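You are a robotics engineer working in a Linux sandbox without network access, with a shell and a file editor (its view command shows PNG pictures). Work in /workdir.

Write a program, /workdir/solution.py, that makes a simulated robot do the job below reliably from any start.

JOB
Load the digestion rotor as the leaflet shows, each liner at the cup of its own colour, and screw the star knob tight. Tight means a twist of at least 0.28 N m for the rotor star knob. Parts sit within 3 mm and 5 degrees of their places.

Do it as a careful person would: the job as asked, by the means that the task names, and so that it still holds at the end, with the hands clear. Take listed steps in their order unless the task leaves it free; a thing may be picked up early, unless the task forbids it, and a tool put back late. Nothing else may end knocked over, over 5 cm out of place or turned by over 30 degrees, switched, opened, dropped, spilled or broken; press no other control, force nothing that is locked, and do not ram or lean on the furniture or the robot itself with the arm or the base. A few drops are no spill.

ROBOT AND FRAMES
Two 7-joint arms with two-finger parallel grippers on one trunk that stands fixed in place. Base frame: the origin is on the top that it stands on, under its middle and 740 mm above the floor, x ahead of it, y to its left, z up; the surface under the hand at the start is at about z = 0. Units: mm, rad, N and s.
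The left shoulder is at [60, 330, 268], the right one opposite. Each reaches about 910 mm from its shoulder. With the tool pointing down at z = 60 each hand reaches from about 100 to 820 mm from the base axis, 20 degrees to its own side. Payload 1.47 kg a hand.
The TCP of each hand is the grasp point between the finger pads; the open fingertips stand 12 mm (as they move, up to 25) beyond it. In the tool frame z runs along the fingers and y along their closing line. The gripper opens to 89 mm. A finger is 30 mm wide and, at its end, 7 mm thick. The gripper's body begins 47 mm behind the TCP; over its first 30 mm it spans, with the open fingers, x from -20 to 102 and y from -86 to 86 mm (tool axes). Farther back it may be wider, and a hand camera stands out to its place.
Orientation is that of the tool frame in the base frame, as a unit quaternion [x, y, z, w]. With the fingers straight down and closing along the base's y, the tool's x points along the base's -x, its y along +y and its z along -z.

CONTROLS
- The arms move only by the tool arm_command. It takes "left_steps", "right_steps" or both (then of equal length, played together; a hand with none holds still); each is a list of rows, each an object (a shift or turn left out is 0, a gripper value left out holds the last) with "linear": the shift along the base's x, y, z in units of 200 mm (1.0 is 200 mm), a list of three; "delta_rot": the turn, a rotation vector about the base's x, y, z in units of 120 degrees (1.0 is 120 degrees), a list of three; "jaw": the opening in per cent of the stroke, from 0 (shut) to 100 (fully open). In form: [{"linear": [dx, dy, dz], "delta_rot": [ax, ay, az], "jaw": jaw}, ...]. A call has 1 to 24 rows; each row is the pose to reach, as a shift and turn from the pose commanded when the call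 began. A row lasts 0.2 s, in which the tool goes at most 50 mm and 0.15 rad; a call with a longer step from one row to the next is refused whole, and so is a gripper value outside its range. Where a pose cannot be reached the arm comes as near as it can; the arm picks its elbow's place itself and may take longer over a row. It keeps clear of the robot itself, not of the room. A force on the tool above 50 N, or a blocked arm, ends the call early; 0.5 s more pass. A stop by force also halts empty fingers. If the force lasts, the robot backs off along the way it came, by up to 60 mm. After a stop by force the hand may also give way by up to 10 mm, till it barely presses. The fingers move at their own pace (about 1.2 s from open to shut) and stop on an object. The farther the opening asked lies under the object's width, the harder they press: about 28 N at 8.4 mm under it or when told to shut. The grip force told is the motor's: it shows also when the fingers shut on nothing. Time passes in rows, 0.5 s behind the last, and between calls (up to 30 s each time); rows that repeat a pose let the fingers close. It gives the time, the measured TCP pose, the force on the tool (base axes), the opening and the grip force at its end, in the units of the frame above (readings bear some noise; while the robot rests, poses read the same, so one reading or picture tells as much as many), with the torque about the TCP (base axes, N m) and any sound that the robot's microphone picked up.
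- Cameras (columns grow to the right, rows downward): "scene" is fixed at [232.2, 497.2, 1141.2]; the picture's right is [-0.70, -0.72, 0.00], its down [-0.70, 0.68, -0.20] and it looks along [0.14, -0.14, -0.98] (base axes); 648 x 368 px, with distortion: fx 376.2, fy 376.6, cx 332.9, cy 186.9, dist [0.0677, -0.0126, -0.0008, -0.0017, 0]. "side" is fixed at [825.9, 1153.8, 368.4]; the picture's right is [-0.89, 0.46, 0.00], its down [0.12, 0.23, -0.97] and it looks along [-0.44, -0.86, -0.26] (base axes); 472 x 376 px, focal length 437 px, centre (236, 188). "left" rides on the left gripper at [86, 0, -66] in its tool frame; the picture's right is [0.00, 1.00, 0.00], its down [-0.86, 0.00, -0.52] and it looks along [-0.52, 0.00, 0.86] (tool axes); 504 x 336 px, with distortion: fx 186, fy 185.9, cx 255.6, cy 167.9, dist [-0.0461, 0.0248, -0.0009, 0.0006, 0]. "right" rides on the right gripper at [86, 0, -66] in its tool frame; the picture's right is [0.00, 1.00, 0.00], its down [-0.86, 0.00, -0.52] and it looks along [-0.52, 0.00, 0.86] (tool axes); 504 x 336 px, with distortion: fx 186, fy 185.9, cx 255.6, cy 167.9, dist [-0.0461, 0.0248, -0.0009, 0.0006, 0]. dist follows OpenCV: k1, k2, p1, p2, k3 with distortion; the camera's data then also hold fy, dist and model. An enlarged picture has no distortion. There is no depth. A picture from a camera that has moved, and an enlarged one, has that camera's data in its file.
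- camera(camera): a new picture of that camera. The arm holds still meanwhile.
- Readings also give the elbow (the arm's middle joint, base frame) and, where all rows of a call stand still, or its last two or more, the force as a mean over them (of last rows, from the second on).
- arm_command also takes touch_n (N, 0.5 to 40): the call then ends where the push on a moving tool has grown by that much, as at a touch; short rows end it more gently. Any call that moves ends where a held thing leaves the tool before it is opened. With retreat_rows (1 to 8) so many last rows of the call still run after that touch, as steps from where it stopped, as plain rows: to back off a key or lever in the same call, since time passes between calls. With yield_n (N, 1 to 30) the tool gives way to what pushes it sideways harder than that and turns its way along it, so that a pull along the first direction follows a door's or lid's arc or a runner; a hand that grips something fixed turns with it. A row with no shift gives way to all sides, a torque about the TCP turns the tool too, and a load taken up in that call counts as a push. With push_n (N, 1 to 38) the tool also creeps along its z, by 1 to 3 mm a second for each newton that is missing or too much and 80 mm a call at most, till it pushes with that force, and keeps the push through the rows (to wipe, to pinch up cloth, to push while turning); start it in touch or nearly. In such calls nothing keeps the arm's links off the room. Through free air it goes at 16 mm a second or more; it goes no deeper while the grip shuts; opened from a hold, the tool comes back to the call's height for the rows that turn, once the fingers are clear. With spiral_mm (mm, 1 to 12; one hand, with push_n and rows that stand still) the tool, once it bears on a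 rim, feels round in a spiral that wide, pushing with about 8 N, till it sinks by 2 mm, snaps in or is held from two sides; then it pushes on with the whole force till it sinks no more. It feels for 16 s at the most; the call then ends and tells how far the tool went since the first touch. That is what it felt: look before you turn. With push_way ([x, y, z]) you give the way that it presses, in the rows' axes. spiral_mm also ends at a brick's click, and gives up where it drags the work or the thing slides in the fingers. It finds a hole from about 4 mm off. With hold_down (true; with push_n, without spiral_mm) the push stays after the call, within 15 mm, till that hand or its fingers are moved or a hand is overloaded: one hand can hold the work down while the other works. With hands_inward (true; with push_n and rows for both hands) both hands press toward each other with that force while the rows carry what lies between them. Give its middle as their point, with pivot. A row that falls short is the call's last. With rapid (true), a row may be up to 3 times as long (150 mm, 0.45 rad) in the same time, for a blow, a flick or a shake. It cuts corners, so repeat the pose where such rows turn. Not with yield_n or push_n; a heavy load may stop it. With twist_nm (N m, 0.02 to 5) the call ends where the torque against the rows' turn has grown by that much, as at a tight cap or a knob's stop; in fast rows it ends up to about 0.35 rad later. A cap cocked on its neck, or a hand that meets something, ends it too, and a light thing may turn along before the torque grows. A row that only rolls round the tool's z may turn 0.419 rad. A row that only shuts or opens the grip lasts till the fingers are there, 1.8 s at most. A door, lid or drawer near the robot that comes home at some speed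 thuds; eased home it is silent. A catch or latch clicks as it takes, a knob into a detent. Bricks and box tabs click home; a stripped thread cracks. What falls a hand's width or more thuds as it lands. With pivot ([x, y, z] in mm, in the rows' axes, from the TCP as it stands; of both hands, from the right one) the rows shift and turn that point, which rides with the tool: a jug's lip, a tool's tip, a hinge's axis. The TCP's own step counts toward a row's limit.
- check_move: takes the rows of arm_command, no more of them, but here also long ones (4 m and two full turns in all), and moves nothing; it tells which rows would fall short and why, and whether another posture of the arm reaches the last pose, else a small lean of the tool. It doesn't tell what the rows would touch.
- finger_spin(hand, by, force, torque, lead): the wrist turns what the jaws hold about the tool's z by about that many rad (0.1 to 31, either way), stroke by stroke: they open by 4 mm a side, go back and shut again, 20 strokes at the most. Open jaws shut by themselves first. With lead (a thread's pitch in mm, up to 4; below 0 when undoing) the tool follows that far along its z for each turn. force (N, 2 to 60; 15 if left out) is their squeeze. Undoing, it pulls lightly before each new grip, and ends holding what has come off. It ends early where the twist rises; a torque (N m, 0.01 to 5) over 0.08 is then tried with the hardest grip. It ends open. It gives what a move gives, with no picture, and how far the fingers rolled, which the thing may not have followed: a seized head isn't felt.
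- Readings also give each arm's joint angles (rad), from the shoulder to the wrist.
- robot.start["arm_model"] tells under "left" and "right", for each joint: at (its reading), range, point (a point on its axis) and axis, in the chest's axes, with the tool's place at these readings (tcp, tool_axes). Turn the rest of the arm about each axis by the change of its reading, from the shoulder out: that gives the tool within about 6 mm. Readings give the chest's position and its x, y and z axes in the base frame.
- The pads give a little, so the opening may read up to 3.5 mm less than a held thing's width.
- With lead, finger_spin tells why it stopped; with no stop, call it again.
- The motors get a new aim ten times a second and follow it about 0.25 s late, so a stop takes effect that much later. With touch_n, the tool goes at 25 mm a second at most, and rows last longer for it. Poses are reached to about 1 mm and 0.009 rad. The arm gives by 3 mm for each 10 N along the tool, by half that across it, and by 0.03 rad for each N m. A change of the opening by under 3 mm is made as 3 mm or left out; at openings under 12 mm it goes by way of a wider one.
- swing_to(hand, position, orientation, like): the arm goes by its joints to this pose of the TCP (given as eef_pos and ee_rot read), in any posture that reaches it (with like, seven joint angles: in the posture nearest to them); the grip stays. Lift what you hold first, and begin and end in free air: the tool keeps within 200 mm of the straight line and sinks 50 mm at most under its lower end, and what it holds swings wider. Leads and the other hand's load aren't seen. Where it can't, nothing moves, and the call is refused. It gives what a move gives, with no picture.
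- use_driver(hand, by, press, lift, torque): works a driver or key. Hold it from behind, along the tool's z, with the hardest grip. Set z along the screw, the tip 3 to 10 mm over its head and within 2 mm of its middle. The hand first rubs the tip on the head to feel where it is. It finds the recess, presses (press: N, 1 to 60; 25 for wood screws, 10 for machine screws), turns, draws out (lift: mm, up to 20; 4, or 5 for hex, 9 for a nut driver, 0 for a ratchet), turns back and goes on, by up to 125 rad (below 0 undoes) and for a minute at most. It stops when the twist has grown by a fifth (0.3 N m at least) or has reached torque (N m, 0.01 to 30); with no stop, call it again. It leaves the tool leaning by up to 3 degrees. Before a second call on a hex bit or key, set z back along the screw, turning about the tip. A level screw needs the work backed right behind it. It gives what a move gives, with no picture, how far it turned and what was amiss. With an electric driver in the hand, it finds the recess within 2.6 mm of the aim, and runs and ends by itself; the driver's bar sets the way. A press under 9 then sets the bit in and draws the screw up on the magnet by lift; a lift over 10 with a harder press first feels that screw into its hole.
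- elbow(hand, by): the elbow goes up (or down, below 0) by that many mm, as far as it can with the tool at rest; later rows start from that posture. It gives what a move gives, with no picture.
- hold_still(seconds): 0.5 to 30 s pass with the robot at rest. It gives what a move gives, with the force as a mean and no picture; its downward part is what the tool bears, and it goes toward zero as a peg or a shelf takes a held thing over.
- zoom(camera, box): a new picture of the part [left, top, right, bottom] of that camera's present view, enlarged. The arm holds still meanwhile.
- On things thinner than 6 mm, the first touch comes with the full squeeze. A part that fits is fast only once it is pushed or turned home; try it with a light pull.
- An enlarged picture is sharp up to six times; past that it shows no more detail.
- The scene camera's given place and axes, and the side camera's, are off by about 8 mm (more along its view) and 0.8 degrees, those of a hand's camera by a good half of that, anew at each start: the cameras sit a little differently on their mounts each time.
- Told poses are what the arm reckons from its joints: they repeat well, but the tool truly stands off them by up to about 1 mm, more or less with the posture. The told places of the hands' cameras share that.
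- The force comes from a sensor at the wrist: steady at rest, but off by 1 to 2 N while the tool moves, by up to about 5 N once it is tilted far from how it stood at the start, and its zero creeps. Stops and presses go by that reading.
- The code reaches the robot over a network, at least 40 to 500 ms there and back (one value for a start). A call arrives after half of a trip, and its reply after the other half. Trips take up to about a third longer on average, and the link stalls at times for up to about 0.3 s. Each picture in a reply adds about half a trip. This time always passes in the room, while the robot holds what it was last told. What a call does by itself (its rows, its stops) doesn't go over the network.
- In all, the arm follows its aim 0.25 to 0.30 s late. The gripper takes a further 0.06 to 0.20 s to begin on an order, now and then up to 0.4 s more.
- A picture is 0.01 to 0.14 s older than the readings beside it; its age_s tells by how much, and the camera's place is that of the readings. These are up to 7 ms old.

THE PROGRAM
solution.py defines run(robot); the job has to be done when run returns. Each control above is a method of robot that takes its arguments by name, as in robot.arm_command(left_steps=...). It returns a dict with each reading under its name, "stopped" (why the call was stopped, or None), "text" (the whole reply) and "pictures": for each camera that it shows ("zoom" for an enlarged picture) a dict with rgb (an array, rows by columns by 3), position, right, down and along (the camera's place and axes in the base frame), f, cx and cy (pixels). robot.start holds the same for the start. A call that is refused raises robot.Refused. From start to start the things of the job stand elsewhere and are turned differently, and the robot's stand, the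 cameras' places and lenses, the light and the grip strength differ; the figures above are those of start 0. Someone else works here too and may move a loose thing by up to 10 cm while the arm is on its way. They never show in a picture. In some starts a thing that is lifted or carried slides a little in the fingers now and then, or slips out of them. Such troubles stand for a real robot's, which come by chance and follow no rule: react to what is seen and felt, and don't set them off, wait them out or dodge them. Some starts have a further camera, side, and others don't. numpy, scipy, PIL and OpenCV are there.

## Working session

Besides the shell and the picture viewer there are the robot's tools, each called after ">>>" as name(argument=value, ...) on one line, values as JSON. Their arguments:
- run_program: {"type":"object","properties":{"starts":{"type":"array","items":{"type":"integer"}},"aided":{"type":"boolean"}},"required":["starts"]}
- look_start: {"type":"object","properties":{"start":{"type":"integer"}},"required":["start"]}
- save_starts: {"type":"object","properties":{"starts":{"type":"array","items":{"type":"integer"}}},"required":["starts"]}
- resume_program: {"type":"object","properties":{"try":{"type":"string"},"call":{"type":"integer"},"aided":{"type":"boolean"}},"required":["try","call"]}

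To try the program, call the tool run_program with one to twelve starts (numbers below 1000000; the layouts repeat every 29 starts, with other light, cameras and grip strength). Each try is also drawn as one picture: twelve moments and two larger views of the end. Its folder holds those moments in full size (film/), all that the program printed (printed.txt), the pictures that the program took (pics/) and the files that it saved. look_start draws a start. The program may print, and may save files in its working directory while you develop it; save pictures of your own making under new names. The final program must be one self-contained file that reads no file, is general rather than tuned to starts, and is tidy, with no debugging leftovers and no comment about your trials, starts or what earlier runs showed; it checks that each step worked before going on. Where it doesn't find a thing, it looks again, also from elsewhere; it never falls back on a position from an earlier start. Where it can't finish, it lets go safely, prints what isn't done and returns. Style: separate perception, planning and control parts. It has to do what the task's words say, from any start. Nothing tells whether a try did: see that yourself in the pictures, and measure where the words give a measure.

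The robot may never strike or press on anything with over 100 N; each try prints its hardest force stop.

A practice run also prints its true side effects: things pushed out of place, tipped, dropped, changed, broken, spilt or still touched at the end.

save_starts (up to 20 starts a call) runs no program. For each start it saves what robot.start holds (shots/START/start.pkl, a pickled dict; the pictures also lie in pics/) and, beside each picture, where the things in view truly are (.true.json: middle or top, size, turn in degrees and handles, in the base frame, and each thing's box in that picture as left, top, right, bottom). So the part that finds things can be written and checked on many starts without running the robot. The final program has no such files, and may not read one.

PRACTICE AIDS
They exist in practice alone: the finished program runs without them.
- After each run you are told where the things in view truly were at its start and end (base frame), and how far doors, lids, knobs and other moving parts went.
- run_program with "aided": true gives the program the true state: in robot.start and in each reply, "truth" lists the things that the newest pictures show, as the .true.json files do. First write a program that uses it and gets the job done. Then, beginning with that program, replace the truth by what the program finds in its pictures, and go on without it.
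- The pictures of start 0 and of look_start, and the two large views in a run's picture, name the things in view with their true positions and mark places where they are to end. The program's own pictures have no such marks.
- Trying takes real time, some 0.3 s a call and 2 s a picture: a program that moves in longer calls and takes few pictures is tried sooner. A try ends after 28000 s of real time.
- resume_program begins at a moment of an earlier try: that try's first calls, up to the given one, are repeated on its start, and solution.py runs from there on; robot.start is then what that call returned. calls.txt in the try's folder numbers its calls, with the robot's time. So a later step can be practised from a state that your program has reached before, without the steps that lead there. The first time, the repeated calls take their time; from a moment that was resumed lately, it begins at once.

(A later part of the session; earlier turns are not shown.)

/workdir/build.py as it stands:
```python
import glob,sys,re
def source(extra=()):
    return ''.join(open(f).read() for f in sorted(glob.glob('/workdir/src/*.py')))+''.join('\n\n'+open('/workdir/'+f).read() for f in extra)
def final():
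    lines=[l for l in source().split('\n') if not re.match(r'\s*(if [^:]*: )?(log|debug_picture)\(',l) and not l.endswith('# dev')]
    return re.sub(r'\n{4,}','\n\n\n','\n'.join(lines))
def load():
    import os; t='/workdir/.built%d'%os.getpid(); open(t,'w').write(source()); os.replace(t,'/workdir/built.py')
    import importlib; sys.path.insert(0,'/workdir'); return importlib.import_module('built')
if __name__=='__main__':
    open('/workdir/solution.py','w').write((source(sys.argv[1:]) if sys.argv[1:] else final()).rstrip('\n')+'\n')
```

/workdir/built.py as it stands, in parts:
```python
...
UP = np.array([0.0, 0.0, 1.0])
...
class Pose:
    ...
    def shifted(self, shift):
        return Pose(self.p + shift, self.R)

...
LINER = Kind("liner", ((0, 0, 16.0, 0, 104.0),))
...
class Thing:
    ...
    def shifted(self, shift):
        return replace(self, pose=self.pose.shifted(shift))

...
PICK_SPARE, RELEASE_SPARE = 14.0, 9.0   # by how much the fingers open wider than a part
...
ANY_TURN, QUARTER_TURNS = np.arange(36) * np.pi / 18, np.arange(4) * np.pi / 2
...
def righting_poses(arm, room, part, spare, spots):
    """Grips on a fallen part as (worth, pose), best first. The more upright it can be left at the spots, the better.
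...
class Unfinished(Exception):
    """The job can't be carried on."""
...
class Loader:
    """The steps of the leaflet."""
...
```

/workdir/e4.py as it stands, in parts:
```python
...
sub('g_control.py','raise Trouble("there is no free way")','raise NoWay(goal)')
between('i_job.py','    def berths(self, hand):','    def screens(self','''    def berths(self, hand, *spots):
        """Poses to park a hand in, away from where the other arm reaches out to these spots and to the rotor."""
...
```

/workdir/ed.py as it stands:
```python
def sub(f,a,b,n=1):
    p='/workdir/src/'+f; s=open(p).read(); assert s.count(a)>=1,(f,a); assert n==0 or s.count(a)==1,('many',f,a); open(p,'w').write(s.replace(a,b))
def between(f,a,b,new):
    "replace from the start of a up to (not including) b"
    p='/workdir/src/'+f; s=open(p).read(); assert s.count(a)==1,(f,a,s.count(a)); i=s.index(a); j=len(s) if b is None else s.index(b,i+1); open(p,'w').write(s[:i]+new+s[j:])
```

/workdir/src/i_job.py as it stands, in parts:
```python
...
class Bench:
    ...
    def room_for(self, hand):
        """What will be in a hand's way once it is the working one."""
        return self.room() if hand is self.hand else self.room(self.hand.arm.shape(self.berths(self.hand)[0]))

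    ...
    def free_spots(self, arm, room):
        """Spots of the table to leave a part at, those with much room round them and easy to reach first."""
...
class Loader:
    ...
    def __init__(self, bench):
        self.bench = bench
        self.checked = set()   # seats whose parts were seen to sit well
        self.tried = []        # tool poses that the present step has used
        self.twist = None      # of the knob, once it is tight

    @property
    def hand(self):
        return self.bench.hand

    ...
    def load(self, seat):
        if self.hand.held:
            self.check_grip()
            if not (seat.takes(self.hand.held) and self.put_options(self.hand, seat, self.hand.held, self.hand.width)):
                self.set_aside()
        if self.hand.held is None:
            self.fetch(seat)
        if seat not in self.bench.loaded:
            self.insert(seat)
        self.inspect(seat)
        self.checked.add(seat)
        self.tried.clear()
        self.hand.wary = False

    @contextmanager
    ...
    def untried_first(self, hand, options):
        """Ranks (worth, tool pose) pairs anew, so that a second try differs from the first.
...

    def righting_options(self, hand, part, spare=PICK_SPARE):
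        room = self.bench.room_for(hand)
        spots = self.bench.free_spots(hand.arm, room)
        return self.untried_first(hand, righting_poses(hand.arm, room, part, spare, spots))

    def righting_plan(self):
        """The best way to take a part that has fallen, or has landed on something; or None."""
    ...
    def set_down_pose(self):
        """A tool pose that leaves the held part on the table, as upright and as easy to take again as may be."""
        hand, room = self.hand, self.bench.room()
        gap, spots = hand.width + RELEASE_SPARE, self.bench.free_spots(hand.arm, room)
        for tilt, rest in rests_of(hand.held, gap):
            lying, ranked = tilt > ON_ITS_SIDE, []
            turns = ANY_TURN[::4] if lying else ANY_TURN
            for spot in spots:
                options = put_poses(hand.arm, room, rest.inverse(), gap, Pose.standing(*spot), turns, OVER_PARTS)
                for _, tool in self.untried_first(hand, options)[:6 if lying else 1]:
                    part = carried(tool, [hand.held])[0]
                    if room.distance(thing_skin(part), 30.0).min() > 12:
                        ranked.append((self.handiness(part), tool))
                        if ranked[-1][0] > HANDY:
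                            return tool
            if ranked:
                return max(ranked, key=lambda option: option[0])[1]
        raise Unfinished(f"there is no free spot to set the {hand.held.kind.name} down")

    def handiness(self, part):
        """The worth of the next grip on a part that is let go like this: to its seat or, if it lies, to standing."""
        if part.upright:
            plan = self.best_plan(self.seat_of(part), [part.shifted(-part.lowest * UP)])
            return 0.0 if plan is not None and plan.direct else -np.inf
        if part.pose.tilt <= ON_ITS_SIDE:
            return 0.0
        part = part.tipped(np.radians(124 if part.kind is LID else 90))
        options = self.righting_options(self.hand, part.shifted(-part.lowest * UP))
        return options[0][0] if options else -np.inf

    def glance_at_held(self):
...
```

```bash
cd /workdir && cat src/e_planning.py | sed -n 150,433p
```

```text
        along = R[..., 2]
        hub = p - self.back * along
        forearm = toward(heading(hub - self.shoulder))
        for _ in range(3):
            outward = unit(forearm - along * (forearm * along).sum(-1, keepdims=True))
            wrist = hub - self.aside * outward
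            ray = wrist - self.shoulder
            span, radius, level = np.linalg.norm(ray, axis=-1), level_distance(ray, 0), toward(heading(ray))
            cosine = (self.upper ** 2 + span ** 2 - self.fore ** 2) / (2 * self.upper * span)
            rise = (np.arctan2(ray[..., 2], radius) + np.arccos(np.clip(cosine, -1, 1)))[..., None]
            elbow = self.shoulder + self.upper * (level * np.cos(rise) + UP * np.sin(rise))
            drop = np.arcsin(unit(wrist - elbow)[..., 2:]) - self.FOREARM_KINK
            forearm = level * np.cos(drop) + UP * np.sin(drop)
        bend = -(along * (UP * np.cos(drop) - level * np.sin(drop))).sum(-1)
        roll = np.arccos(np.clip((R[..., 0] * outward).sum(-1), -1, 1))
        slack = np.min([span - self.WRIST_SPAN[0], self.WRIST_SPAN[1] - span,
                        level_distance(hub, self.shoulder) - self.aside - 45,
                        200 * (bend - 0.25), 200 * (most_roll - roll), 200 * (2.9 - np.abs(heading(ray)))], axis=0)
        return np.stack([np.broadcast_to(self.shoulder, p.shape), elbow, wrist, hub], axis=-2), slack

    def roll(self, tool):
        return wrap(heading(tool.R[:, 0]) - heading(tool.p - self.shoulder))

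    def rough_joints(self, tool, joints):
        """Joint angles that lead to this posture, with the wrist rolled the short way from where `joints` have it."""
        roll = joints[6] + wrap(-self.sense * self.roll(tool) - joints[6])
        return np.array([self.sense * heading(tool.p - self.shoulder), 0.0, 0.0, 2.0, 0.0, 1.3, roll])

    def shape(self, tool, elbow=None, spare=KEEP_OUT):
        """The whole arm as things, thicker by `spare`."""
        shoulder, planned, wrist, hub = self.posture(tool.p, tool.R)[0]
        elbow = planned if elbow is None else elbow
        links = [(shoulder * [1, 1, 0] + 28 * UP, shoulder, 52.0), (shoulder, elbow, 65.0), (elbow, wrist, 65.0),
                 (wrist, hub, 55.0), (hub, tool.p, 55.0), (*tool.place([[0, -60, -60], [0, 60, -60]]), 45.0),
                 (*tool.place([[0, 0, -95], [85, 0, -85]]), 38.0)]
        return [rod(start, end, radius + spare) for start, end, radius in links]

    def margins(self, room, tools, skin):
        """For each tool pose, how far the arm and `skin` keep from the room and the table; and the arm's slack.

        The fingertips may come down to the table.
        """
        p, R = stacked(tools)
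        bends, slack = self.posture(p, R)
        links = np.concatenate([bends, (p - 155 * R[..., 2])[:, None]], axis=1)
        links = np.linspace(links[:, :-1], links[:, 1:], 8, axis=2)
        arm = (np.minimum(room.distance(links), links[..., 2]) - np.array([60, 58, 48, 45])[:, None]).min((1, 2))
        elbow = room.distance(bends[:, 1], 150.0) - self.ELBOW_RADIUS
        points = skin @ R.transpose(0, 2, 1) + p[:, None]
        column = np.hypot(level_distance(points, self.shoulder), np.maximum(points[..., 2] - self.shoulder[2], 0))
        foot = np.maximum(level_distance(points, self.shoulder + [self.FOOT[0], 0, 0]) - self.COLUMN_RADIUS,
                          points[..., 2] - self.FOOT[1])
        hand = np.min([room.distance(points, 45.0), column - self.COLUMN_RADIUS, foot], axis=(0, 2))
        return np.min([arm, elbow, hand, points[:, skin[:, 2] < -25, 2].min(1)], axis=0), slack

    def is_cramped(self, room, tools):
        """Whether at one of these tool poses a drifting elbow could touch something."""
        reach = self.ELBOW_RADIUS + self.ELBOW_STRAY
        return room.distance(self.posture(*stacked(tools))[0][:, 1], reach).min() < reach


# ---- Where to grip, and where to look from --------------------------------------------

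def grip_pose(kind, yaw, lean, depth, cornered=1.0):
    """The tool in a part's own frame, gripping it. A leaning pad takes the part more or less near its lower corner."""
    R, aside = tool_turn(yaw, lean), 18 * lean * cornered
    contact = np.array([aside, 0.0, fingertip(GRIPS[kind].width)])
    corner_drop = (16 - abs(aside)) * np.sin(abs(lean))
    return Pose((kind.height - depth + corner_drop) * UP - R @ contact, R)


def best_descents(arm, room, tools, gap, rise, penalties=0.0):
    """Tool poses that the hand can come straight down to from `rise` above: (worth, pose), best first."""
    p, R = stacked(tools)
    slack = np.min([arm.posture(p + height * UP, R)[1] for height in np.linspace(0, rise, 4)], axis=0)
    ranked = []
    for tool, spare, penalty in zip(tools, slack, np.broadcast_to(penalties, len(tools))):
        if spare > 0:
            heights = np.linspace(0, rise, int(rise / 35) + 2)
            margin = arm.margins(room, [tool.raised(height) for height in heights], hand_skin(gap))[0].min()
            if margin > 1:
                worth = np.interp(margin, (1, 3.5, 5, 14), (-15, 0, 5, 14)) + np.interp(spare, (0, 6, 30), (-6, 0.6, 3))
                ranked.append((worth - 1.5 * abs(arm.roll(tool)) - penalty, tool))
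    return sorted(ranked, key=lambda item: -item[0])


def pick_poses(arm, room, part, lean, depth, rise=OVER_PARTS):
    """Tool poses with this lean that grip a standing part from above: (worth, pose), best first."""
    yaws = KNOB_STEP * (np.arange(10) + 0.5) if part.kind is KNOB else np.arange(24) * np.pi / 12
    upright = Pose.standing(*part.pose.p, yaw=part.pose.yaw)
    corners = [1.0] if abs(lean) < 0.3 else [1.0, 0.55, 0.1] if part.kind.long else [1.0, 0.55]
    grips = list(itertools.product(yaws, corners))
    tools = [upright @ grip_pose(part.kind, yaw, lean, depth, cornered) for yaw, cornered in grips]
    penalties = [6 * (1 - cornered) for _, cornered in grips]
    return best_descents(arm, room.without(part), tools, GRIPS[part.kind].width + PICK_SPARE, rise, penalties)


def put_poses(arm, room, hold, gap, place, turns, rise, view=None):
    """Tool poses that set a held part (at `hold` in the tool frame) at `place`, the camera toward `view` if given."""
    tools = [place @ Pose.standing(0, 0, yaw=yaw) @ hold.inverse() for yaw in turns]
    askew = 0.0 if view is None else np.abs(wrap(np.array([tool.yaw for tool in tools]) - view))
    return best_descents(arm, room, tools, gap, rise, 6 * np.maximum(askew - 1.3, 0))


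def held_by(tool, part):
    """A part in the frame of a tool that grips it. The pads square a tube up between them."""
    held = carried(tool.inverse(), [part])[0].facing(-UP)
    axis = held.pose.R[:, 2]
    return held.turned(turn_between(axis, unit(axis * [1, 0, 1]))) if part.kind.long else held


def rests_of(held, gap):
    """Ways to leave a held part on the table at the origin, the most upright first: (the part's tilt, tool pose)."""
    skin, closing = hand_skin(gap), held.pose.R[1]

    def rest(R):
        """The tool with the part turned like this, and how far over the table the part is let go."""
        part = Thing(held.kind, Pose(np.zeros(3), R))
        tool = part.pose @ held.pose.inverse()
        lowest = min(part.lowest, (tool.place(skin)[:, 2] - np.where(skin[:, 2] < -25, 6.0, 1.0)).min())
        return tool.raised(-lowest), part.lowest - lowest

    if abs(closing[2]) > 0.35:   # held askew, it can only be left as it is
        yield Pose(np.zeros(3), DOWN @ held.pose.R).tilt, rest(DOWN @ held.pose.R)[0]
        return
    for tilt in np.radians((0, 90) if held.kind.long else range(0, 121, 12)):
        for side in (1, -1):
            tool, drop = rest(spin([0.0, side * tilt, 0.0]) @ turn(np.pi / 2 - heading(closing)))
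            if -tool.R[2, 2] > np.cos(MOST_LEAN) and drop < (0.1 if held.kind.long else 8.0):
                yield tilt, tool
                break


def within_reach(arm, rest, spots):
    """Whether the arm can set a part down in this way at some of the spots."""
    turns = np.array([turn(yaw) for yaw in ANY_TURN[::2]])
    p = np.array(spots)[:, None] + turns @ rest.p
    R = np.broadcast_to(turns @ rest.R, p.shape + (3,))
    return (np.minimum(arm.posture(p, R)[1], arm.posture(p + OVER_PARTS * UP, R)[1]) > 5).sum() > 6


def body_grips(part, yaws):
    """Tool poses that grip a fallen part's body with the closing line level, each with a penalty."""
    grip = GRIPS[part.kind]
    for yaw, lean, station, bite in itertools.product(yaws, np.radians(range(-60, 46, 15)), grip.stations, (13.5, 7.5)):
        contact, R = part.pose.place(station * UP), tool_turn(yaw, lean)
        drop = min(bite, contact[2] - 2.5)   # of the pads' lowest corner under the contact
        aside = (16 - 0.75 * drop) * np.clip(lean / 0.8, -1, 1)
        behind = (drop - (16 - abs(aside)) * np.sin(abs(lean))) / np.cos(lean)
        tool = Pose(contact - R @ [aside, 0.0, fingertip(grip.girth) - behind], R)
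        yield tool, 4 * lean ** 2 + grip.stations.index(station) + 3 * (bite < 10)


def righting_poses(arm, room, part, spare, spots):
    """Grips on a fallen part as (worth, pose), best first. The more upright it can be left at the spots, the better.

    A tube that is hemmed in is taken a little askew, and a small part from any side, just to get it into the open.
    """
    def descents(yaws, offsets=(0.0,)):
        tools, penalties = zip(*((tool.shifted(offset * toward(tool.yaw)), penalty + 0.5 * abs(offset))
                                 for tool, penalty in body_grips(part, yaws) for offset in offsets))
        options = best_descents(arm, room.without(part), tools, girth + spare, OVER_PARTS, penalties)
        return [option for option in options if distance_to(part, option[1].place(hand_skin(girth + 6))).min() > 1.5]

    girth, slope, ranked = GRIPS[part.kind].girth, np.sin(part.pose.tilt), []
    square = heading(part.pose.R[:, 2]) + np.array([0, np.pi])
    grips = descents(square if slope > 0.1 else ANY_TURN[::3])
    if not grips and part.kind.long and slope > 0.1:
        askew = np.arcsin(min(0.22 / slope, 1.0)) * np.array([[-1.0], [-0.5], [0.5], [1.0]])
        grips = [(worth - 20, tool) for worth, tool in descents((square + askew).ravel())]
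    for worth, tool in grips:
        rests = ((tilt, rest) for tilt, rest in rests_of(held_by(tool, part), girth + RELEASE_SPARE)
                 if within_reach(arm, rest, spots))
        ranked += [(worth - 25 * tilt - 6 * (1 + rest.R[2, 2]), tool) for tilt, rest in itertools.islice(rests, 1)]
    if not ranked and part.kind.small:
        return [(worth - 70, tool) for worth, tool in descents(ANY_TURN[::2], (0.0, -9.0, 9.0))]
    return sorted(ranked, key=lambda item: -item[0])


def free_turns(arm, room, tool):
    """How far the hand on the knob can turn back and on, as whole numbers of steps (back first)."""
    limits = []
    for way in (1, -1):
        tools = [Pose(tool.p, turn(way * half * KNOB_STEP / 2) @ tool.R) for half in range(1, 17)]
        margin, slack = arm.margins(room, tools, hand_skin(GRIPS[KNOB].width + PICK_SPARE))
        limits.append(way * (int(np.argmin(np.append((margin > 6) & (slack > 0), False))) // 2))
    return limits


# ---- Ways through the air -------------------------------------------------------------

def polar(arm, tool):
    """A tool pose as heading, radius, height, roll and tilt (two numbers) about the arm's column."""
    angle, roll = heading(tool.p - arm.shoulder), arm.roll(tool)
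    tilt = Rotation.from_matrix(turn(-angle - roll) @ tool.R @ DOWN).as_rotvec()
    return np.array([angle, level_distance(tool.p, arm.shoulder), tool.p[2], roll, *tilt])


def from_polar(arm, x):
    return Pose(arm.shoulder * [1, 1, 0] + x[1] * toward(x[0]) + x[2] * UP, turn(x[0] + x[3]) @ spin(x[4:]) @ DOWN)


def polar_leg(arm, start, end):
    """Tool poses a row apart from one polar pose to another."""
    change = end - start
    length = np.linalg.norm([change[0] * max(start[1], end[1]), change[1], change[2]])
    angle = abs(change[0] + change[3]) + np.linalg.norm(change[4:])
    count = int(np.ceil(max(length / 40, angle / 0.135)))
    return [from_polar(arm, start + change * step / count) for step in range(1, count + 1)]


def detours(a, b):
    """Lists of stops that lead from one polar pose to another, the plainest first."""
    def by_way_of(radii, lift, slant=0.0):
        stops = [a + slant * (b - a), b + slant * (a - b)]
        for stop, radius in zip(stops, radii):
            stop[1:3] = radius, max(a[2], b[2]) + lift
        return [a, *stops, b]

    yield [a, b]
    for lift, bulge, slant in sorted(itertools.product((0, 40, 90, 160), (0, 70, -70, 150, -150), (0.0, 0.25)),
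                                     key=lambda detour: detour[0] + abs(detour[1]) + 100 * detour[2]):
        yield by_way_of((a[1] + bulge, b[1] + bulge), lift, slant)
    for lift, radius in itertools.product((0, 70, 150), (min(a[1], b[1]), 350, 230)):
        yield by_way_of((radius, radius), lift)


def plan_way(arm, room, start, goal, skin, roll=None):
    """Legs of tool poses from start to goal that keep clear of the room, or None."""
    def slack(tools):
        """On the way, the wrist's roll only goes from what it is to what it is to be."""
        return arm.posture(*stacked(tools), most_roll=np.inf)[1].min()

    a, b = polar(arm, start), polar(arm, goal)
    if roll is not None:
        a[3] = roll + wrap(a[3] - roll)
    margins = arm.margins(room, [start, goal], skin)[0]
    best, best_cost = None, np.inf
    for stops in detours(a, b):
        legs = [leg for leg in (polar_leg(arm, *pair) for pair in zip(stops, stops[1:])) if leg]
        tools = [tool for leg in legs for tool in leg]
        if not tools:
            return []
        if slack(tools) < min(slack([start, goal]), 0) - 5:
            continue
        margin = arm.margins(room, tools, skin)[0]
        gone = np.array([[np.linalg.norm(tool.p - end.p) for end in (start, goal)] for tool in tools])
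        wanted = np.minimum((margins - 2 + 0.15 * gone).min(1), 22.0)
        cost = np.maximum(wanted - margin, 0).max()
        if cost < best_cost and margin.min() > min(*margins, 10.0) - 3:
            best, best_cost = legs, cost
        if best_cost == 0:
            break
    return best


def parking_poses(arm, room, work):
    """Poses for an idle arm that it can swing to from the last spot of the work, the farthest from them all first."""
    angles = np.radians(np.arange(-160, 161, 10))
    home = np.abs(angles - heading(work[-1] - arm.shoulder)).argmin()
    found = []
    for radius, height in ((190, 550), (260, 470), (260, 550), (330, 470), (330, 550), (450, 420), (450, 500)):
        tools = [from_polar(arm, np.array([angle, radius, height, 0, 0, 0, 0])) for angle in angles]
        margin, slack = arm.margins(room, tools, hand_skin(FULL_GAP))
        free = (margin > 20) & (slack > 0)
        for i, tool in enumerate(tools):
            if free[min(i, home):max(i, home) + 1].all():
                bends = np.vstack([arm.posture(tool.p, tool.R)[0][1:], tool.place([100, 0, 0])])
                distances = level_distance(bends[:, None], work).min(1)
                apart = min(distances.min() + 0.2 * distances.mean(), 650)
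                found.append((apart + 0.2 * height - 0.1 * radius - 2 * abs(angles[i] - angles[home]), tool))
    return [tool for _, tool in sorted(found, key=lambda item: -item[0])]


def viewing_pose(arm, room, spot, height, roll, skin):
    """A free pose with this roll, as nearly at `height` over the spot as may be; or None."""
    angle, radius = heading(spot - arm.shoulder), level_distance(spot, arm.shoulder)
    changes = sorted(itertools.product((0, 40, -40, 90, -90, -160, -240), (0, 50, 100)), key=lambda c: abs(c[0]) + c[1])
    for outward, upward in changes:
        tool = from_polar(arm, np.array([angle, radius + outward, height + upward, roll, 0, 0, 0]))
        margin, slack = arm.margins(room, [tool], skin)
        if margin[0] > 20 and slack[0] > 0:
            return tool
    return None
```

```bash
cd /workdir && grep -n "choice\|set down\|pick \|PRINT" runs/076_start340/log.txt | cut -c1-190 | sed -n 12,100p
```

```text
214:184 choice right 14.97 False
218:188 pick liner green [ 495.67 -234.98    0.  ] moved [ 0.43 -0.05  0.  ] 0.77 [  0.21 445.85  86.38   0.05   0.     0.     0.  ]
226:198 set down liner [244.42 -15.7   -0.  ] 0.00 [  1.04 363.82  86.89   0.01  -0.01  -0.    -0.  ]
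232:205 choice left 4.47 False
251:221 pick sleeve None [ 457.77 -186.56   19.45] moved [ 0.51 -0.03  0.72] 0.84 [ -0.86 652.69  34.61  -1.62   0.     0.52  -0.  ]
257:230 set down sleeve [324.67  -8.81  20.  ] 90.00 [ -0.86 469.7   35.61   0.51  -0.     0.53  -0.  ]
279:246 choice left -11.69 False
286:252 pick sleeve None [326.25 -12.92  20.15] moved [-0.54  0.26 -0.23] 0.85 [ -0.86 473.79  40.76   0.52   0.     0.52  -0.  ]
292:261 set down sleeve [324.67  -8.81  20.  ] 90.00 [ -0.85 470.72  41.89   0.51   0.     0.51  -0.  ]
311:275 choice left -19.33 False
318:281 pick sleeve None [404.94 -40.78  19.32] moved [ 0.48 -0.16 -0.51] 0.85 [ -0.86 473.17  40.48   0.51  -0.     0.52  -0.  ]
324:290 set down sleeve [324.67  -8.81  20.  ] 90.00 [ -0.85 470.68  41.67   0.51  -0.     0.52  -0.  ]
343:304 choice left -6.59 False
350:310 pick sleeve None [403.75 -38.95  19.02] moved [-0.08  0.01 -0.72] 0.86 [ -0.87 458.78  34.36   0.52   0.     0.52  -0.  ]
356:319 set down sleeve [324.67  -8.81  20.  ] 90.00 [ -0.87 457.39  35.32   0.52   0.     0.52   0.  ]
375:333 choice left -13.59 False
382:339 pick sleeve None [403.46 -37.83  18.89] moved [-0.08  0.07 -0.86] 0.84 [ -0.87 457.6   34.22   0.52   0.     0.52  -0.  ]
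388:348 set down sleeve [324.67  -8.81  20.  ] 90.00 [ -0.87 459.64  35.65   0.52   0.     0.51   0.  ]
407:362 choice left -31.16 False
414:368 pick sleeve None [405.95 -38.76  19.03] moved [-0.17 -0.2  -0.71] 0.85 [ -0.85 472.44  40.28   0.51   0.     0.52  -0.  ]
420:377 set down sleeve [363.44 -48.81  20.  ] 90.00 [ -0.85 528.03  41.82   0.51   0.     0.51  -0.  ]
439:391 choice left -13.51 False
446:397 pick sleeve None [366.39 -50.18  19.07] moved [-0.33  0.2  -1.27] 0.83 [ -0.86 516.05  33.84   0.52  -0.     0.52   0.  ]
452:406 set down sleeve [363.44 -48.81  20.  ] 90.00 [ -0.86 513.57  33.73   0.51   0.     0.52  -0.  ]
471:420 choice left -12.03 False
478:426 pick sleeve None [442.91 -77.66  19.17] moved [-0.32  0.4  -0.6 ] 0.85 [ -0.85 525.93  40.39   0.5   -0.     0.52   0.  ]
484:435 set down sleeve [363.44 -48.81  20.  ] 90.00 [ -0.85 526.39  40.49   0.5    0.     0.52  -0.  ]
503:449 choice left -16.09 False
510:455 pick sleeve None [442.65 -77.59  19.17] moved [-0.64  0.03 -0.57] 0.85 [ -0.86 513.7   34.51   0.52   0.     0.52  -0.  ]
516:464 set down sleeve [363.44 -48.81  20.  ] 90.00 [ -0.86 513.48  35.57   0.52  -0.     0.51   0.  ]
536:478 PRINT sleeve at the blue cup: no grip was found that can seat the part
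539:481 choice left -19.78 False
546:487 pick sleeve None [442.77 -78.75  19.86] moved [0.1  0.12 0.14] 0.84 [ -0.85 526.77  40.83   0.51   0.     0.52  -0.  ]
552:496 set down sleeve [363.44 -48.81  20.  ] 90.00 [ -0.85 527.08  41.33   0.5   -0.     0.51   0.  ]
571:510 choice left -28.63 False
578:516 pick sleeve None [365.8  -49.42  19.61] moved [ 0.42  0.23 -0.68] 0.86 [ -0.85 527.53  40.31   0.5   -0.     0.52  -0.  ]
584:525 set down sleeve [324.67  -8.81  20.  ] 90.00 [ -0.86 470.11  40.36   0.51  -0.     0.52  -0.  ]
604:540 choice left -30.31 False
611:546 pick sleeve None [403.42 -38.35  18.89] moved [-0.34  0.08 -0.88] 0.85 [ -0.87 458.22  34.19   0.53   0.     0.52  -0.  ]
617:555 set down sleeve [324.67  -8.81  20.  ] 90.00 [ -0.87 457.74  34.72   0.52   0.     0.52   0.  ]
637:570 choice left -31.34 False
644:576 pick sleeve None [324.97 -10.18  19.88] moved [ 0.44 -0.37 -0.12] 0.79 [ -0.87 458.84  34.87   0.52   0.     0.52  -0.  ]
650:585 set down sleeve [183.26   1.29  20.  ] 90.00 [ -1.3  363.96  36.52  -1.15   0.     0.51   0.  ]
672:602 choice right -23.50 False
690:618 pick sleeve None [117.9  -54.31  18.01] moved [ 1.42  0.39 -1.89] 0.94 [  1.28 315.47  28.27  -0.6    0.     0.    -0.  ]
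696:627 set down sleeve [ 293.27 -367.95   20.  ] 90.00 [ -0.29 264.92  28.77  -0.76   0.     0.01  -0.  ]
712:640 choice right 0.19 False
719:646 pick sleeve None [ 335.78 -441.22   18.9 ] moved [ 0.75  1.15 -1.43] 0.91 [ -0.37 291.15  39.34  -0.68  -0.     0.79   0.  ]
725:655 set down sleeve [ 505.18 -275.33   -0.  ] 0.00 [  0.17 440.95  75.63  -1.21   0.    -0.78   0.  ]
731:662 choice right 9.31 True
737:667 pick sleeve None [ 505.01 -276.12    0.  ] moved [-0.88  0.61  0.  ] 0.91 [  0.12 448.19  63.66  -0.12   0.     0.    -0.  ]
759:687 PRINT sleeve at the blue cup: left leaning
771:697 choice right 8.99 False
775:701 pick sleeve None [ 383.94 -167.36   29.56] moved [0.08 0.45 0.6 ] 0.96 [  0.36 358.08  86.75   1.5   -0.    -0.26  -0.  ]
781:710 set down sleeve [ 293.27 -367.95    0.  ] 0.00 [ -0.16 243.02  67.6   -0.01   0.     0.42  -0.  ]
787:718 choice right 14.19 True
789:721 pick sleeve None [ 293.13 -367.49    0.  ] moved [-0.37  0.4   0.  ] 0.93 [ -0.16 237.07  66.08   0.09  -0.     0.17   0.  ]
812:740 PRINT Stopped because test over. Not done: liner at the yellow cup, liner at the green cup, liner at the red cup, liner at the blue cup, lid at the yellow cup, lid at the green cup, 
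```

```bash
cd /workdir && python3 - <<'EOF'
from ed import *
sub('i_job.py', '''        self.tried = []        # tool poses that the present step has used
''', '''        self.tried = []        # tool poses that the present step has used
        self.laid = Counter()  # how often each hand has had to leave a part lying in the present step
''')
sub('i_job.py', '''        self.tried.clear()
''', '''        self.tried.clear()
        self.laid.clear()
''')
sub('i_job.py', '''    def righting_options(self, hand, part, spare=PICK_SPARE):
        room = self.bench.room_for(hand)
        spots = self.bench.free_spots(hand.arm, room)
        return self.untried_first(hand, righting_poses(hand.arm, room, part, spare, spots))
''', '''    def righting_options(self, hand, part, spare=PICK_SPARE):
        """Grips on a fallen part, best first. They count for less if the hand keeps failing to stand parts up."""
        room, doubt = self.bench.room_for(hand), 20 * max(self.laid[hand] - 1, 0)
        options = righting_poses(hand.arm, room, part, spare, self.bench.free_spots(hand.arm, room))
        return self.untried_first(hand, [(worth - doubt, tool) for worth, tool in options])
''')
sub('i_job.py', '''            turns = ANY_TURN[::4] if lying else ANY_TURN
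''', '''            turns = ANY_TURN[::4] if lying else ANY_TURN
            self.laid[hand] += lying
''')
sub('i_job.py', '''        options = self.righting_options(self.hand, part.shifted(-part.lowest * UP))
        return options[0][0] if options else -np.inf
''', '''        hands = self.bench.hands if self.laid[self.hand] > 1 else [self.hand]
        options = [option for hand in hands for option in self.righting_options(hand, part.shifted(-part.lowest * UP))]
        return max((worth for worth, _ in options), default=-np.inf)
''')
EOF
grep -n "class Hand" -A14 src/g_control.py | head -40; cat dev_lean.py | head -70
```

```text
32:class Hand:
33-    """One arm with its gripper and camera."""
34-    ROWS_IN_A_CALL = 22
35-
36-    def __init__(self, robot, side):
37-        self.robot, self.side, self.reading = robot, side, robot.start
38-        chest = Pose(np.array(self.reading["chest position"]), np.array(self.reading["chest axes"]).T)
39-        self.arm = Linkage(self.reading["arm_model"][side], chest)
40-        self.mount = np.zeros(6)
41-        self.lens = Picture(self.reading["pictures"][side], self.mount)
42-        self.camera_in_tool = self.tool.inverse() @ self.lens.told
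43-        self.calibrated = False
44-        self.wary = False  # after bumping into something, it moves slowly and stops at a touch
45-        self.balked = []   # tool poses that the arm turned out not to reach
46-        self.held = None   # the part in the fingers, with its pose in the tool frame
_insert = Loader.insert
def insert(self, seat):
    bench, hand = self.bench, self.hand
    if seat.kind is not SLEEVE or len(bench.loaded) < 2 or getattr(self, "leaned", 0) > len(bench.loaded) - 2:
        return _insert(self, seat)
    self.leaned = len(bench.loaded) - 1
    flat = self.line_up(seat)
    out = heading(flat.p - bench.rotor.pose.p)
    rng = np.random.default_rng(int(abs(hand.tool.p[0] * 10)))
    for way in rng.permutation([100, -100, 95, -95, 70, -70]):
        h = out + np.radians(way)
        part = Thing(SLEEVE, Pose.standing(*(flat.p + 19.8 * toward(h))[:2], 64.7 - 42 + 1.0)).turned(spin(np.radians(36) * toward(h + np.pi / 2)))
        options = put_poses(hand.arm, bench.room(), hand.held.pose, 44, part.pose, ANY_TURN, 120)
        if options: break
    else:
        log("LEAN none"); return _insert(self, seat)
    tool = options[0][1]
    log("LEAN", way, options[0][0], part.middle)
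    hand.move(hand.tool.raised(110), 25.0)
    hand.travel(tool.raised(130), bench.room())
    hand.move(tool.raised(40), 20.0)
    hand.feel_down(tool.raised(-2), [tool.p[2] + k for k in (0, 5, 10, 15)], 3.0)
    log("LEAN down", hand.tool.p - tool.p)
    bench.lost.append(Thing(SLEEVE, Pose.standing(*flat.p[:2])))
    hand.set_gap(45); hand.held = None
    hand.move(hand.tool.shifted(55 * part.pose.R[:, 2]), 10.0)
    hand.move(hand.tool.raised(90), 20.0)
    raise Trouble("left leaning")
Loader.insert = insert
_load = Loader.load
def load(self, seat):
    if seat.kind is LINER: raise Unfinished("test over")
    _load(self, seat)
Loader.load = load
```

```bash
cd /workdir && python3 build.py dev_log.py dev_lean.py && wc -l solution.py
```

```text
2788 solution.py
```

>>> run_program(starts=[340,311,345,346])

```text
start 340: the program ran to its end; ended at 421 s after 276 calls; force stops 0; side effects: none; picture: runs/077_start340/film.png
truly, at the start (base frame, mm): digestion rotor middle [330.0, -172.0, 84.0], turned -137.0 degrees; pressure sleeve middle [268.0, -365.0, 42.0], turned 110.0 degrees; red banded liner middle [557.0, -205.0, 52.0], turned 84.0 degrees; liner lid middle [294.0, 73.0, 14.0], turned 134.0 degrees; pressure sleeve middle [480.0, -125.0, 42.0], turned -70.0 degrees; yellow banded liner middle [455.0, -345.0, 52.0], turned -6.0 degrees; liner lid middle [197.0, -105.0, 14.0], turned -37.0 degrees; pressure sleeve middle [48.0, -183.0, 42.0], turned -171.0 degrees; green banded liner middle [496.0, -234.0, 52.0], turned -159.0 degrees; liner lid middle [393.0, -423.0, 14.0], turned 82.0 degrees; pressure sleeve middle [196.0, -313.0, 42.0], turned -135.0 degrees; blue banded liner middle [546.0, -466.0, 52.0], turned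 145.0 degrees; liner lid middle [349.0, -475.0, 14.0], turned 99.0 degrees; rotor clamping cross middle [170.0, 108.0, 15.0], turned 49.0 degrees; rotor star knob middle [609.0, -366.0, 11.0], turned -107.0 degrees; leaflet middle [591.0, -32.0, 133.0], turned -45.0 degrees
truly, at the end (base frame, mm): digestion rotor middle [330.0, -172.0, 84.0], turned -137.0 degrees; pressure sleeve middle [329.0, -228.0, 56.0], turned 69.0 degrees; red banded liner middle [557.0, -205.0, 52.0], turned 84.0 degrees; liner lid middle [294.0, 73.0, 14.0], turned 134.0 degrees; pressure sleeve middle [274.0, -170.0, 56.0], turned 89.0 degrees; yellow banded liner middle [455.0, -345.0, 52.0], turned -6.0 degrees; liner lid middle [197.0, -105.0, 14.0], turned -37.0 degrees; pressure sleeve middle [332.0, -115.0, 56.0], turned -127.0 degrees; green banded liner middle [496.0, -234.0, 52.0], turned -159.0 degrees; liner lid middle [393.0, -423.0, 14.0], turned 82.0 degrees; pressure sleeve middle [387.0, -173.0, 56.0], turned 162.0 degrees; blue banded liner middle [546.0, -466.0, 52.0], turned 145.0 degrees; liner lid middle [349.0, -475.0, 14.0], turned 99.0 degrees; rotor clamping cross middle [170.0, 108.0, 15.0], turned 49.0 degrees; rotor star knob middle [609.0, -366.0, 11.0], turned -107.0 degrees
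sleeve at the red cup: left leaning
sleeve at the red cup: the part is no longer where it was
sleeve at the red cup: a move was stopped: stopped in row 5 (right hand): the held thing left the tool; the commanded pose is now the measured one
sleeve at the blue cup: left leaning
Stopped because test over. Not done: liner at the yellow cup, liner at the green cup, liner at the red cup, liner at the blue cup, lid at the yellow cup, lid at the green cup, lid at the red cup, lid at the blue cup, cross, knob, tightening the knob.
real 262 s, cpu 72 s, calls 276

start 311: the program ran to its end; ended at 528 s after 307 calls; force stops 0; side effects: none; picture: runs/077_start311/film.png
truly, at the start (base frame, mm): digestion rotor middle [330.0, -172.0, 84.0], turned -137.0 degrees; pressure sleeve middle [268.0, -365.0, 42.0], turned 110.0 degrees; red banded liner middle [557.0, -205.0, 52.0], turned 84.0 degrees; liner lid middle [294.0, 73.0, 14.0], turned 134.0 degrees; pressure sleeve middle [480.0, -125.0, 42.0], turned -70.0 degrees; yellow banded liner middle [455.0, -346.0, 52.0], turned -6.0 degrees; liner lid middle [197.0, -105.0, 14.0], turned -37.0 degrees; pressure sleeve middle [48.0, -183.0, 42.0], turned -171.0 degrees; green banded liner middle [496.0, -234.0, 52.0], turned -159.0 degrees; liner lid middle [393.0, -423.0, 14.0], turned 82.0 degrees; pressure sleeve middle [196.0, -313.0, 42.0], turned -135.0 degrees; blue banded liner middle [546.0, -466.0, 52.0], turned 145.0 degrees; liner lid middle [349.0, -475.0, 14.0], turned 99.0 degrees; rotor clamping cross middle [170.0, 108.0, 15.0], turned 49.0 degrees; rotor star knob middle [609.0, -366.0, 11.0], turned -107.0 degrees; leaflet middle [591.0, -32.0, 133.0], turned -45.0 degrees
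truly, at the end (base frame, mm): digestion rotor middle [330.0, -172.0, 84.0], turned -137.0 degrees; pressure sleeve middle [329.0, -227.0, 56.0], turned 69.0 degrees; red banded liner middle [557.0, -205.0, 52.0], turned 84.0 degrees; liner lid middle [294.0, 73.0, 14.0], turned 134.0 degrees; pressure sleeve middle [275.0, -170.0, 56.0], turned -31.0 degrees; yellow banded liner middle [455.0, -346.0, 52.0], turned -6.0 degrees; liner lid middle [188.0, -101.0, 14.0], turned -38.0 degrees; pressure sleeve middle [332.0, -116.0, 56.0], turned -4.0 degrees; green banded liner middle [496.0, -234.0, 52.0], turned -159.0 degrees; liner lid middle [393.0, -423.0, 14.0], turned 82.0 degrees; pressure sleeve middle [387.0, -173.0, 56.0], turned 91.0 degrees; blue banded liner middle [546.0, -466.0, 52.0], turned 145.0 degrees; liner lid middle [349.0, -475.0, 14.0], turned 99.0 degrees; rotor clamping cross middle [170.0, 108.0, 15.0], turned 49.0 degrees; rotor star knob middle [609.0, -366.0, 11.0], turned -107.0 degrees
sleeve at the yellow cup: a move was stopped: stopped in row 4 (right hand): the held thing left the tool; the commanded pose is now the measured one
sleeve at the red cup: left leaning
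sleeve at the blue cup: left leaning
Stopped because test over. Not done: liner at the yellow cup, liner at the green cup, liner at the red cup, liner at the blue cup, lid at the yellow cup, lid at the green cup, lid at the red cup, lid at the blue cup, cross, knob, tightening the knob.
real 273 s, cpu 45 s, calls 307

start 345: the program ran to its end; ended at 465 s after 253 calls; force stops 0; side effects: none; picture: runs/077_start345/film.png
truly, at the start (base frame, mm): digestion rotor middle [347.0, 205.0, 84.0], turned -138.0 degrees; pressure sleeve middle [417.0, 359.0, 42.0], turned 106.0 degrees; red banded liner middle [281.0, 8.0, 52.0], turned 160.0 degrees; liner lid middle [417.0, 61.0, 14.0], turned -7.0 degrees; pressure sleeve middle [606.0, 304.0, 42.0], turned 138.0 degrees; yellow banded liner middle [226.0, 106.0, 52.0], turned -30.0 degrees; liner lid middle [374.0, 572.0, 14.0], turned 148.0 degrees; pressure sleeve middle [482.0, 466.0, 42.0], turned -90.0 degrees; green banded liner middle [328.0, -35.0, 52.0], turned -136.0 degrees; liner lid middle [499.0, 272.0, 14.0], turned -93.0 degrees; pressure sleeve middle [183.0, 338.0, 42.0], turned 82.0 degrees; blue banded liner middle [144.0, 52.0, 52.0], turned 30.0 degrees; liner lid middle [129.0, -21.0, 14.0], turned 157.0 degrees; rotor clamping cross middle [618.0, 451.0, 15.0], turned 46.0 degrees; rotor star knob middle [65.0, -58.0, 11.0], turned -27.0 degrees; leaflet middle [544.0, -19.0, 133.0], turned -134.0 degrees
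truly, at the end (base frame, mm): 
sleeve at the green cup: left leaning
sleeve at the blue cup: left leaning
Stopped because test over. Not done: liner at the yellow cup, liner at the red cup, liner at the green cup, liner at the blue cup, lid at the yellow cup, lid at the red cup, lid at the green cup, lid at the blue cup, cross, knob, tightening the knob.
real 247 s, cpu 39 s, calls 253

start 346: the program ran to its end; ended at 415 s after 231 calls; force stops 0; side effects: none; picture: runs/077_start346/film.png
truly, at the start (base frame, mm): digestion rotor middle [258.0, 253.0, 84.0], turned -42.0 degrees; pressure sleeve middle [475.0, 236.0, 42.0], turned -29.0 degrees; red banded liner middle [205.0, -140.0, 52.0], turned -137.0 degrees; liner lid middle [282.0, 81.0, 14.0], turned -112.0 degrees; pressure sleeve middle [451.0, 405.0, 42.0], turned 83.0 degrees; yellow banded liner middle [180.0, 106.0, 52.0], turned 103.0 degrees; liner lid middle [367.0, 159.0, 14.0], turned -73.0 degrees; pressure sleeve middle [587.0, 252.0, 42.0], turned -141.0 degrees; green banded liner middle [314.0, 14.0, 52.0], turned -71.0 degrees; liner lid middle [458.0, 311.0, 14.0], turned 124.0 degrees; pressure sleeve middle [611.0, 354.0, 42.0], turned -98.0 degrees; blue banded liner middle [62.0, 128.0, 52.0], turned 32.0 degrees; liner lid middle [445.0, 144.0, 14.0], turned -45.0 degrees; rotor clamping cross middle [554.0, 476.0, 15.0], turned 56.0 degrees; rotor star knob middle [207.0, -59.0, 11.0], turned 123.0 degrees; leaflet middle [550.0, -21.0, 133.0], turned -136.0 degrees
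truly, at the end (base frame, mm): 
sleeve at the yellow cup: left leaning
sleeve at the green cup: left leaning
Stopped because test over. Not done: liner at the red cup, liner at the blue cup, liner at the yellow cup, liner at the green cup, lid at the red cup, lid at the blue cup, lid at the yellow cup, lid at the green cup, cross, knob, tightening the knob.
real 227 s, cpu 46 s, calls 231
```

```bash
cd /workdir && cat mk_resume.py; cat dev_resume337.py | head -60; sed -n 240,250p runs/076_start340/calls.txt | cut -c1-200
```

```text
"""python3 mk_resume.py RUNDIR CALL : builds a solution.py that goes on from that call, with the state read from the log"""
import sys,re,subprocess
from devlib import *
d,call=sys.argv[1],int(sys.argv[2]); n=int(d.rstrip('/').split('start')[-1])
lines=[l for l in open(d+'/log.txt') if l.split()[0].isdigit() and int(l.split()[0])<=call]
T=true_things(n); rotor=[t for t in T if t.kind is ROTOR][0]; L=true_leaflet(n)
seated=list(dict.fromkeys(m.group(1) for l in lines if (m:=re.search(r'seated (.*?) \[',l))))
lost=[(m.group(1)) for l in lines if (m:=re.search(r'lost at \[(.*?)\]',l))][-1]
kind=[l.split()[2] for l in lines if l.split()[1]=='pick'][-1]
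side=[l.split()[2] for l in lines if l.split()[1]=='choice'][-1]
mounts={s:mount_of(d,s).tolist() for s in ('left','right')}
open('dev_resume.py','w').write(f'''
_Bench = Bench
def Bench(robot):
    import pickle
    now = robot.start
    class R:
        Refused = robot.Refused
        start = pickle.load(open('/workdir/shots/{n}/start.pkl', 'rb'))
        def __getattr__(self, k): return getattr(robot, k)
    b = _Bench(R())
    for h in b.hands:
        h.reading = now; h.mount[:] = {mounts}[h.side]; h.calibrated = bool(h.mount.any())
    b.rotor = Thing(ROTOR, Pose.standing(*{rotor.pose.p[:2].tolist()}, yaw={rotor.pose.yaw}))
    b.colours = ["green", "blue", "red", "yellow"]
    b.leaflet, b.doubt = Pose.standing(*{L.p[:2].tolist()}, yaw={L.yaw}), 6.0
    b.hands.sort(key=lambda hand: level_distance(hand.arm.shoulder, b.rotor.pose.p))
    b.hand, b.idle = sorted(b.hands, key=lambda h: h.side != "{side}")
    b.table = list(np.array({[t.pose.p.tolist() for t in T if t.kind is not ROTOR]}))
    def survey():
        for seat in Loader(b).seats():
            if str(seat) in {seated}: b.loaded[seat] = Thing(seat.kind, seat.pose, seat.colour if seat.kind is LINER else None)
        b.lost = [Thing({kind.upper()}, Pose.standing(*{[float(x) for x in lost.split()][:2]}))]
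        b.hand.width = GRIPS[{kind.upper()}].width
        Loader(b).back_off()
        b.check_rotor()
        b.search()
    b.survey = survey
    return b
_work = Loader.work
def work(self):
    self.checked = set(self.bench.loaded)
    _work(self)
Loader.work = work
''')
subprocess.run(['python3','build.py','dev_log.py','dev_resume.py']+sys.argv[3:])

_Bench = Bench
def Bench(robot):
    import pickle
    now = robot.start
    class R:
        Refused = robot.Refused
        start = pickle.load(open('/workdir/shots/337/start.pkl', 'rb'))
        def __getattr__(self, k): return getattr(robot, k)
    b = _Bench(R())
    for h in b.hands:
        h.reading = now; h.mount[:] = {'left': [0.00185, -0.00269, -0.00236, 1.08, -4.72, 9.11], 'right': [0.0, 0.0, 0.0, 0.0, 0.0, 0.0]}[h.side]; h.calibrated = bool(h.mount.any())
    b.rotor = Thing(ROTOR, Pose.standing(*[382.0, 139.0], yaw=0.13962634015954636))
    b.colours = ["green", "blue", "red", "yellow"]
    b.leaflet, b.doubt = Pose.standing(*[476.96546725070675, 44.41629073267984], yaw=-2.3736477827122884), 6.0
    b.hands.sort(key=lambda hand: level_distance(hand.arm.shoulder, b.rotor.pose.p))
    b.hand, b.idle = sorted(b.hands, key=lambda h: h.side != "left")
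    b.table = list(np.array([[224.0, 283.0, 0.0], [272.0, -83.0, 0.0], [356.0, 366.0, 0.0], [562.0, 229.0, 0.0], [235.0, 200.0, 0.0], [473.0, 259.0, 0.0], [487.0, 626.0, 0.0], [269.0, -8.0, 0.0], [153.0, 221.0, 0.0], [614.0, 368.0, 0.0], [166.0, 66.0, 0.0], [206.0, -136.0, 0.0], [477.0, 425.0, 0.0], [108.0, 131.0, 0.0]]))
    def survey():
        for seat in Loader(b).seats():
            if seat.kind is SLEEVE and seat.colour != "green": b.loaded[seat] = Thing(seat.kind, seat.pose, None)
        h = pickle.load(open('/workdir/runs/070_start337/h026.pkl', 'rb'))
        b.hand.held = Thing(SLEEVE, Pose(*h["tool"]).inverse() @ Pose(*h["seen"]))
        b.hand.width = 39.7
        for kind, p, c in [('liner', [272.0, -83.0, 0.0], 'red'), ('lid', [356.0, 366.0, 0.0], None), ('liner', [235.0, 200.0, 0.0], 'yellow'), ('lid', [473.0, 259.0, 0.0], None), ('liner', [269.0, -8.0, 0.0], 'green'), ('lid', [153.0, 221.0, 0.0], None), ('liner', [166.0, 66.0, 0.0], 'blue'), ('lid', [206.0, -136.0, 0.0], None), ('cross', [477.0, 425.0, 0.0], None), ('knob', [108.0, 131.0, 0.0], None)]:
            b.loose.append(Thing(next(k for k in KIT if k.name == kind), Pose.standing(*p[:2]), c))
    b.survey = survey
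    return b
_line_up = Loader.line_up
def line_up(self, seat):
    Loader.line_up = _line_up
    return Pose.standing(*self.hand.load.pose.p[:2], 14.0, yaw=self.hand.load.pose.yaw)
Loader.line_up = line_up
_work = Loader.work
def work(self):
    self.checked = set(self.bench.loaded)
    seat = next(seat for seat in self.seats() if seat not in self.checked)
    self.load(seat)
    raise Unfinished("test over")
Loader.work = work
240 388.2 s swing_to
241 389.7 s swing_to
242 391.2 s swing_to
243 391.3 s camera
244 391.8 s zoom
245 392.0 s zoom
246 395.5 s zoom
247 399.7 s arm_command
248 401.3 s swing_to
249 402.8 s swing_to
250 404.1 s swing_to
```

>>> save_starts(starts=[340])

```text
shots/340: start.pkl, pics/000_scene.true.json, pics/000_right.true.json, pics/000_left.true.json, pics/000_side.true.json
```

```bash
cd /workdir && sed -e "s/^lost=.*/lost='366 -27 0'/" mk_resume.py > mk_resume2.py && cat > dev_stop.py <<'EOF'
_load = Loader.load
def load(self, seat):
    if seat.kind is LINER: raise Unfinished("test over")
    _load(self, seat)
Loader.load = load
EOF
ls shots/340 2>/dev/null
```

```text
pics
start.pkl
```

```bash
cd /workdir && python3 mk_resume2.py runs/076_start340 242 dev_stop.py && grep -n "b.lost\|str(seat) in\|h.side !=" dev_resume.py | cut -c1-200
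```

```text
17:    b.hand, b.idle = sorted(b.hands, key=lambda h: h.side != "left")
21:            if str(seat) in ['sleeve at the yellow cup', 'sleeve at the green cup', 'sleeve at the red cup']: b.loaded[seat] = Thing(seat.kind, seat.pose, seat.colour if seat.kind is LINER else Non
22:        b.lost = [Thing(SLEEVE, Pose.standing(*[366.0, -27.0]))]
```

>>> resume_program(try="076_start340", call=242)

```text
start 340: the program ran to its end; ended at 638 s after 173 calls; force stops 0; side effects: none; picture: runs/079_start340/film.png
truly, at the start (base frame, mm): digestion rotor middle [330.0, -172.0, 84.0], turned -137.0 degrees; pressure sleeve middle [268.0, -365.0, 42.0], turned 110.0 degrees; red banded liner middle [557.0, -205.0, 52.0], turned 84.0 degrees; liner lid middle [294.0, 73.0, 14.0], turned 134.0 degrees; pressure sleeve middle [480.0, -125.0, 42.0], turned -70.0 degrees; yellow banded liner middle [455.0, -345.0, 52.0], turned -6.0 degrees; liner lid middle [197.0, -105.0, 14.0], turned -37.0 degrees; pressure sleeve middle [48.0, -183.0, 42.0], turned -171.0 degrees; green banded liner middle [496.0, -234.0, 52.0], turned -159.0 degrees; liner lid middle [393.0, -423.0, 14.0], turned 82.0 degrees; pressure sleeve middle [196.0, -313.0, 42.0], turned -135.0 degrees; blue banded liner middle [546.0, -466.0, 52.0], turned 145.0 degrees; liner lid middle [349.0, -475.0, 14.0], turned 99.0 degrees; rotor clamping cross middle [170.0, 108.0, 15.0], turned 49.0 degrees; rotor star knob middle [609.0, -366.0, 11.0], turned -107.0 degrees; leaflet middle [591.0, -32.0, 133.0], turned -45.0 degrees
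truly, at the end (base frame, mm): digestion rotor middle [330.0, -172.0, 84.0], turned -137.0 degrees; pressure sleeve middle [329.0, -228.0, 56.0], turned 69.0 degrees; red banded liner middle [557.0, -205.0, 52.0], turned 84.0 degrees; liner lid middle [294.0, 73.0, 14.0], turned 134.0 degrees; pressure sleeve middle [274.0, -170.0, 56.0], turned 91.0 degrees; yellow banded liner middle [455.0, -345.0, 52.0], turned -6.0 degrees; liner lid middle [197.0, -105.0, 14.0], turned -37.0 degrees; pressure sleeve middle [387.0, -173.0, 56.0], turned -71.0 degrees; green banded liner middle [244.0, -15.0, 52.0], turned -114.0 degrees; liner lid middle [393.0, -423.0, 14.0], turned 82.0 degrees; pressure sleeve middle [332.0, -115.0, 56.0], turned -67.0 degrees; blue banded liner middle [546.0, -466.0, 52.0], turned 145.0 degrees; liner lid middle [349.0, -475.0, 14.0], turned 99.0 degrees; rotor clamping cross middle [170.0, 108.0, 15.0], turned 49.0 degrees; rotor star knob middle [609.0, -366.0, 11.0], turned -107.0 degrees
Stopped because test over. Not done: liner at the yellow cup, liner at the green cup, liner at the red cup, liner at the blue cup, lid at the yellow cup, lid at the green cup, lid at the red cup, lid at the blue cup, cross, knob, tightening the knob.
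real 145 s, cpu 48 s, calls 173
```

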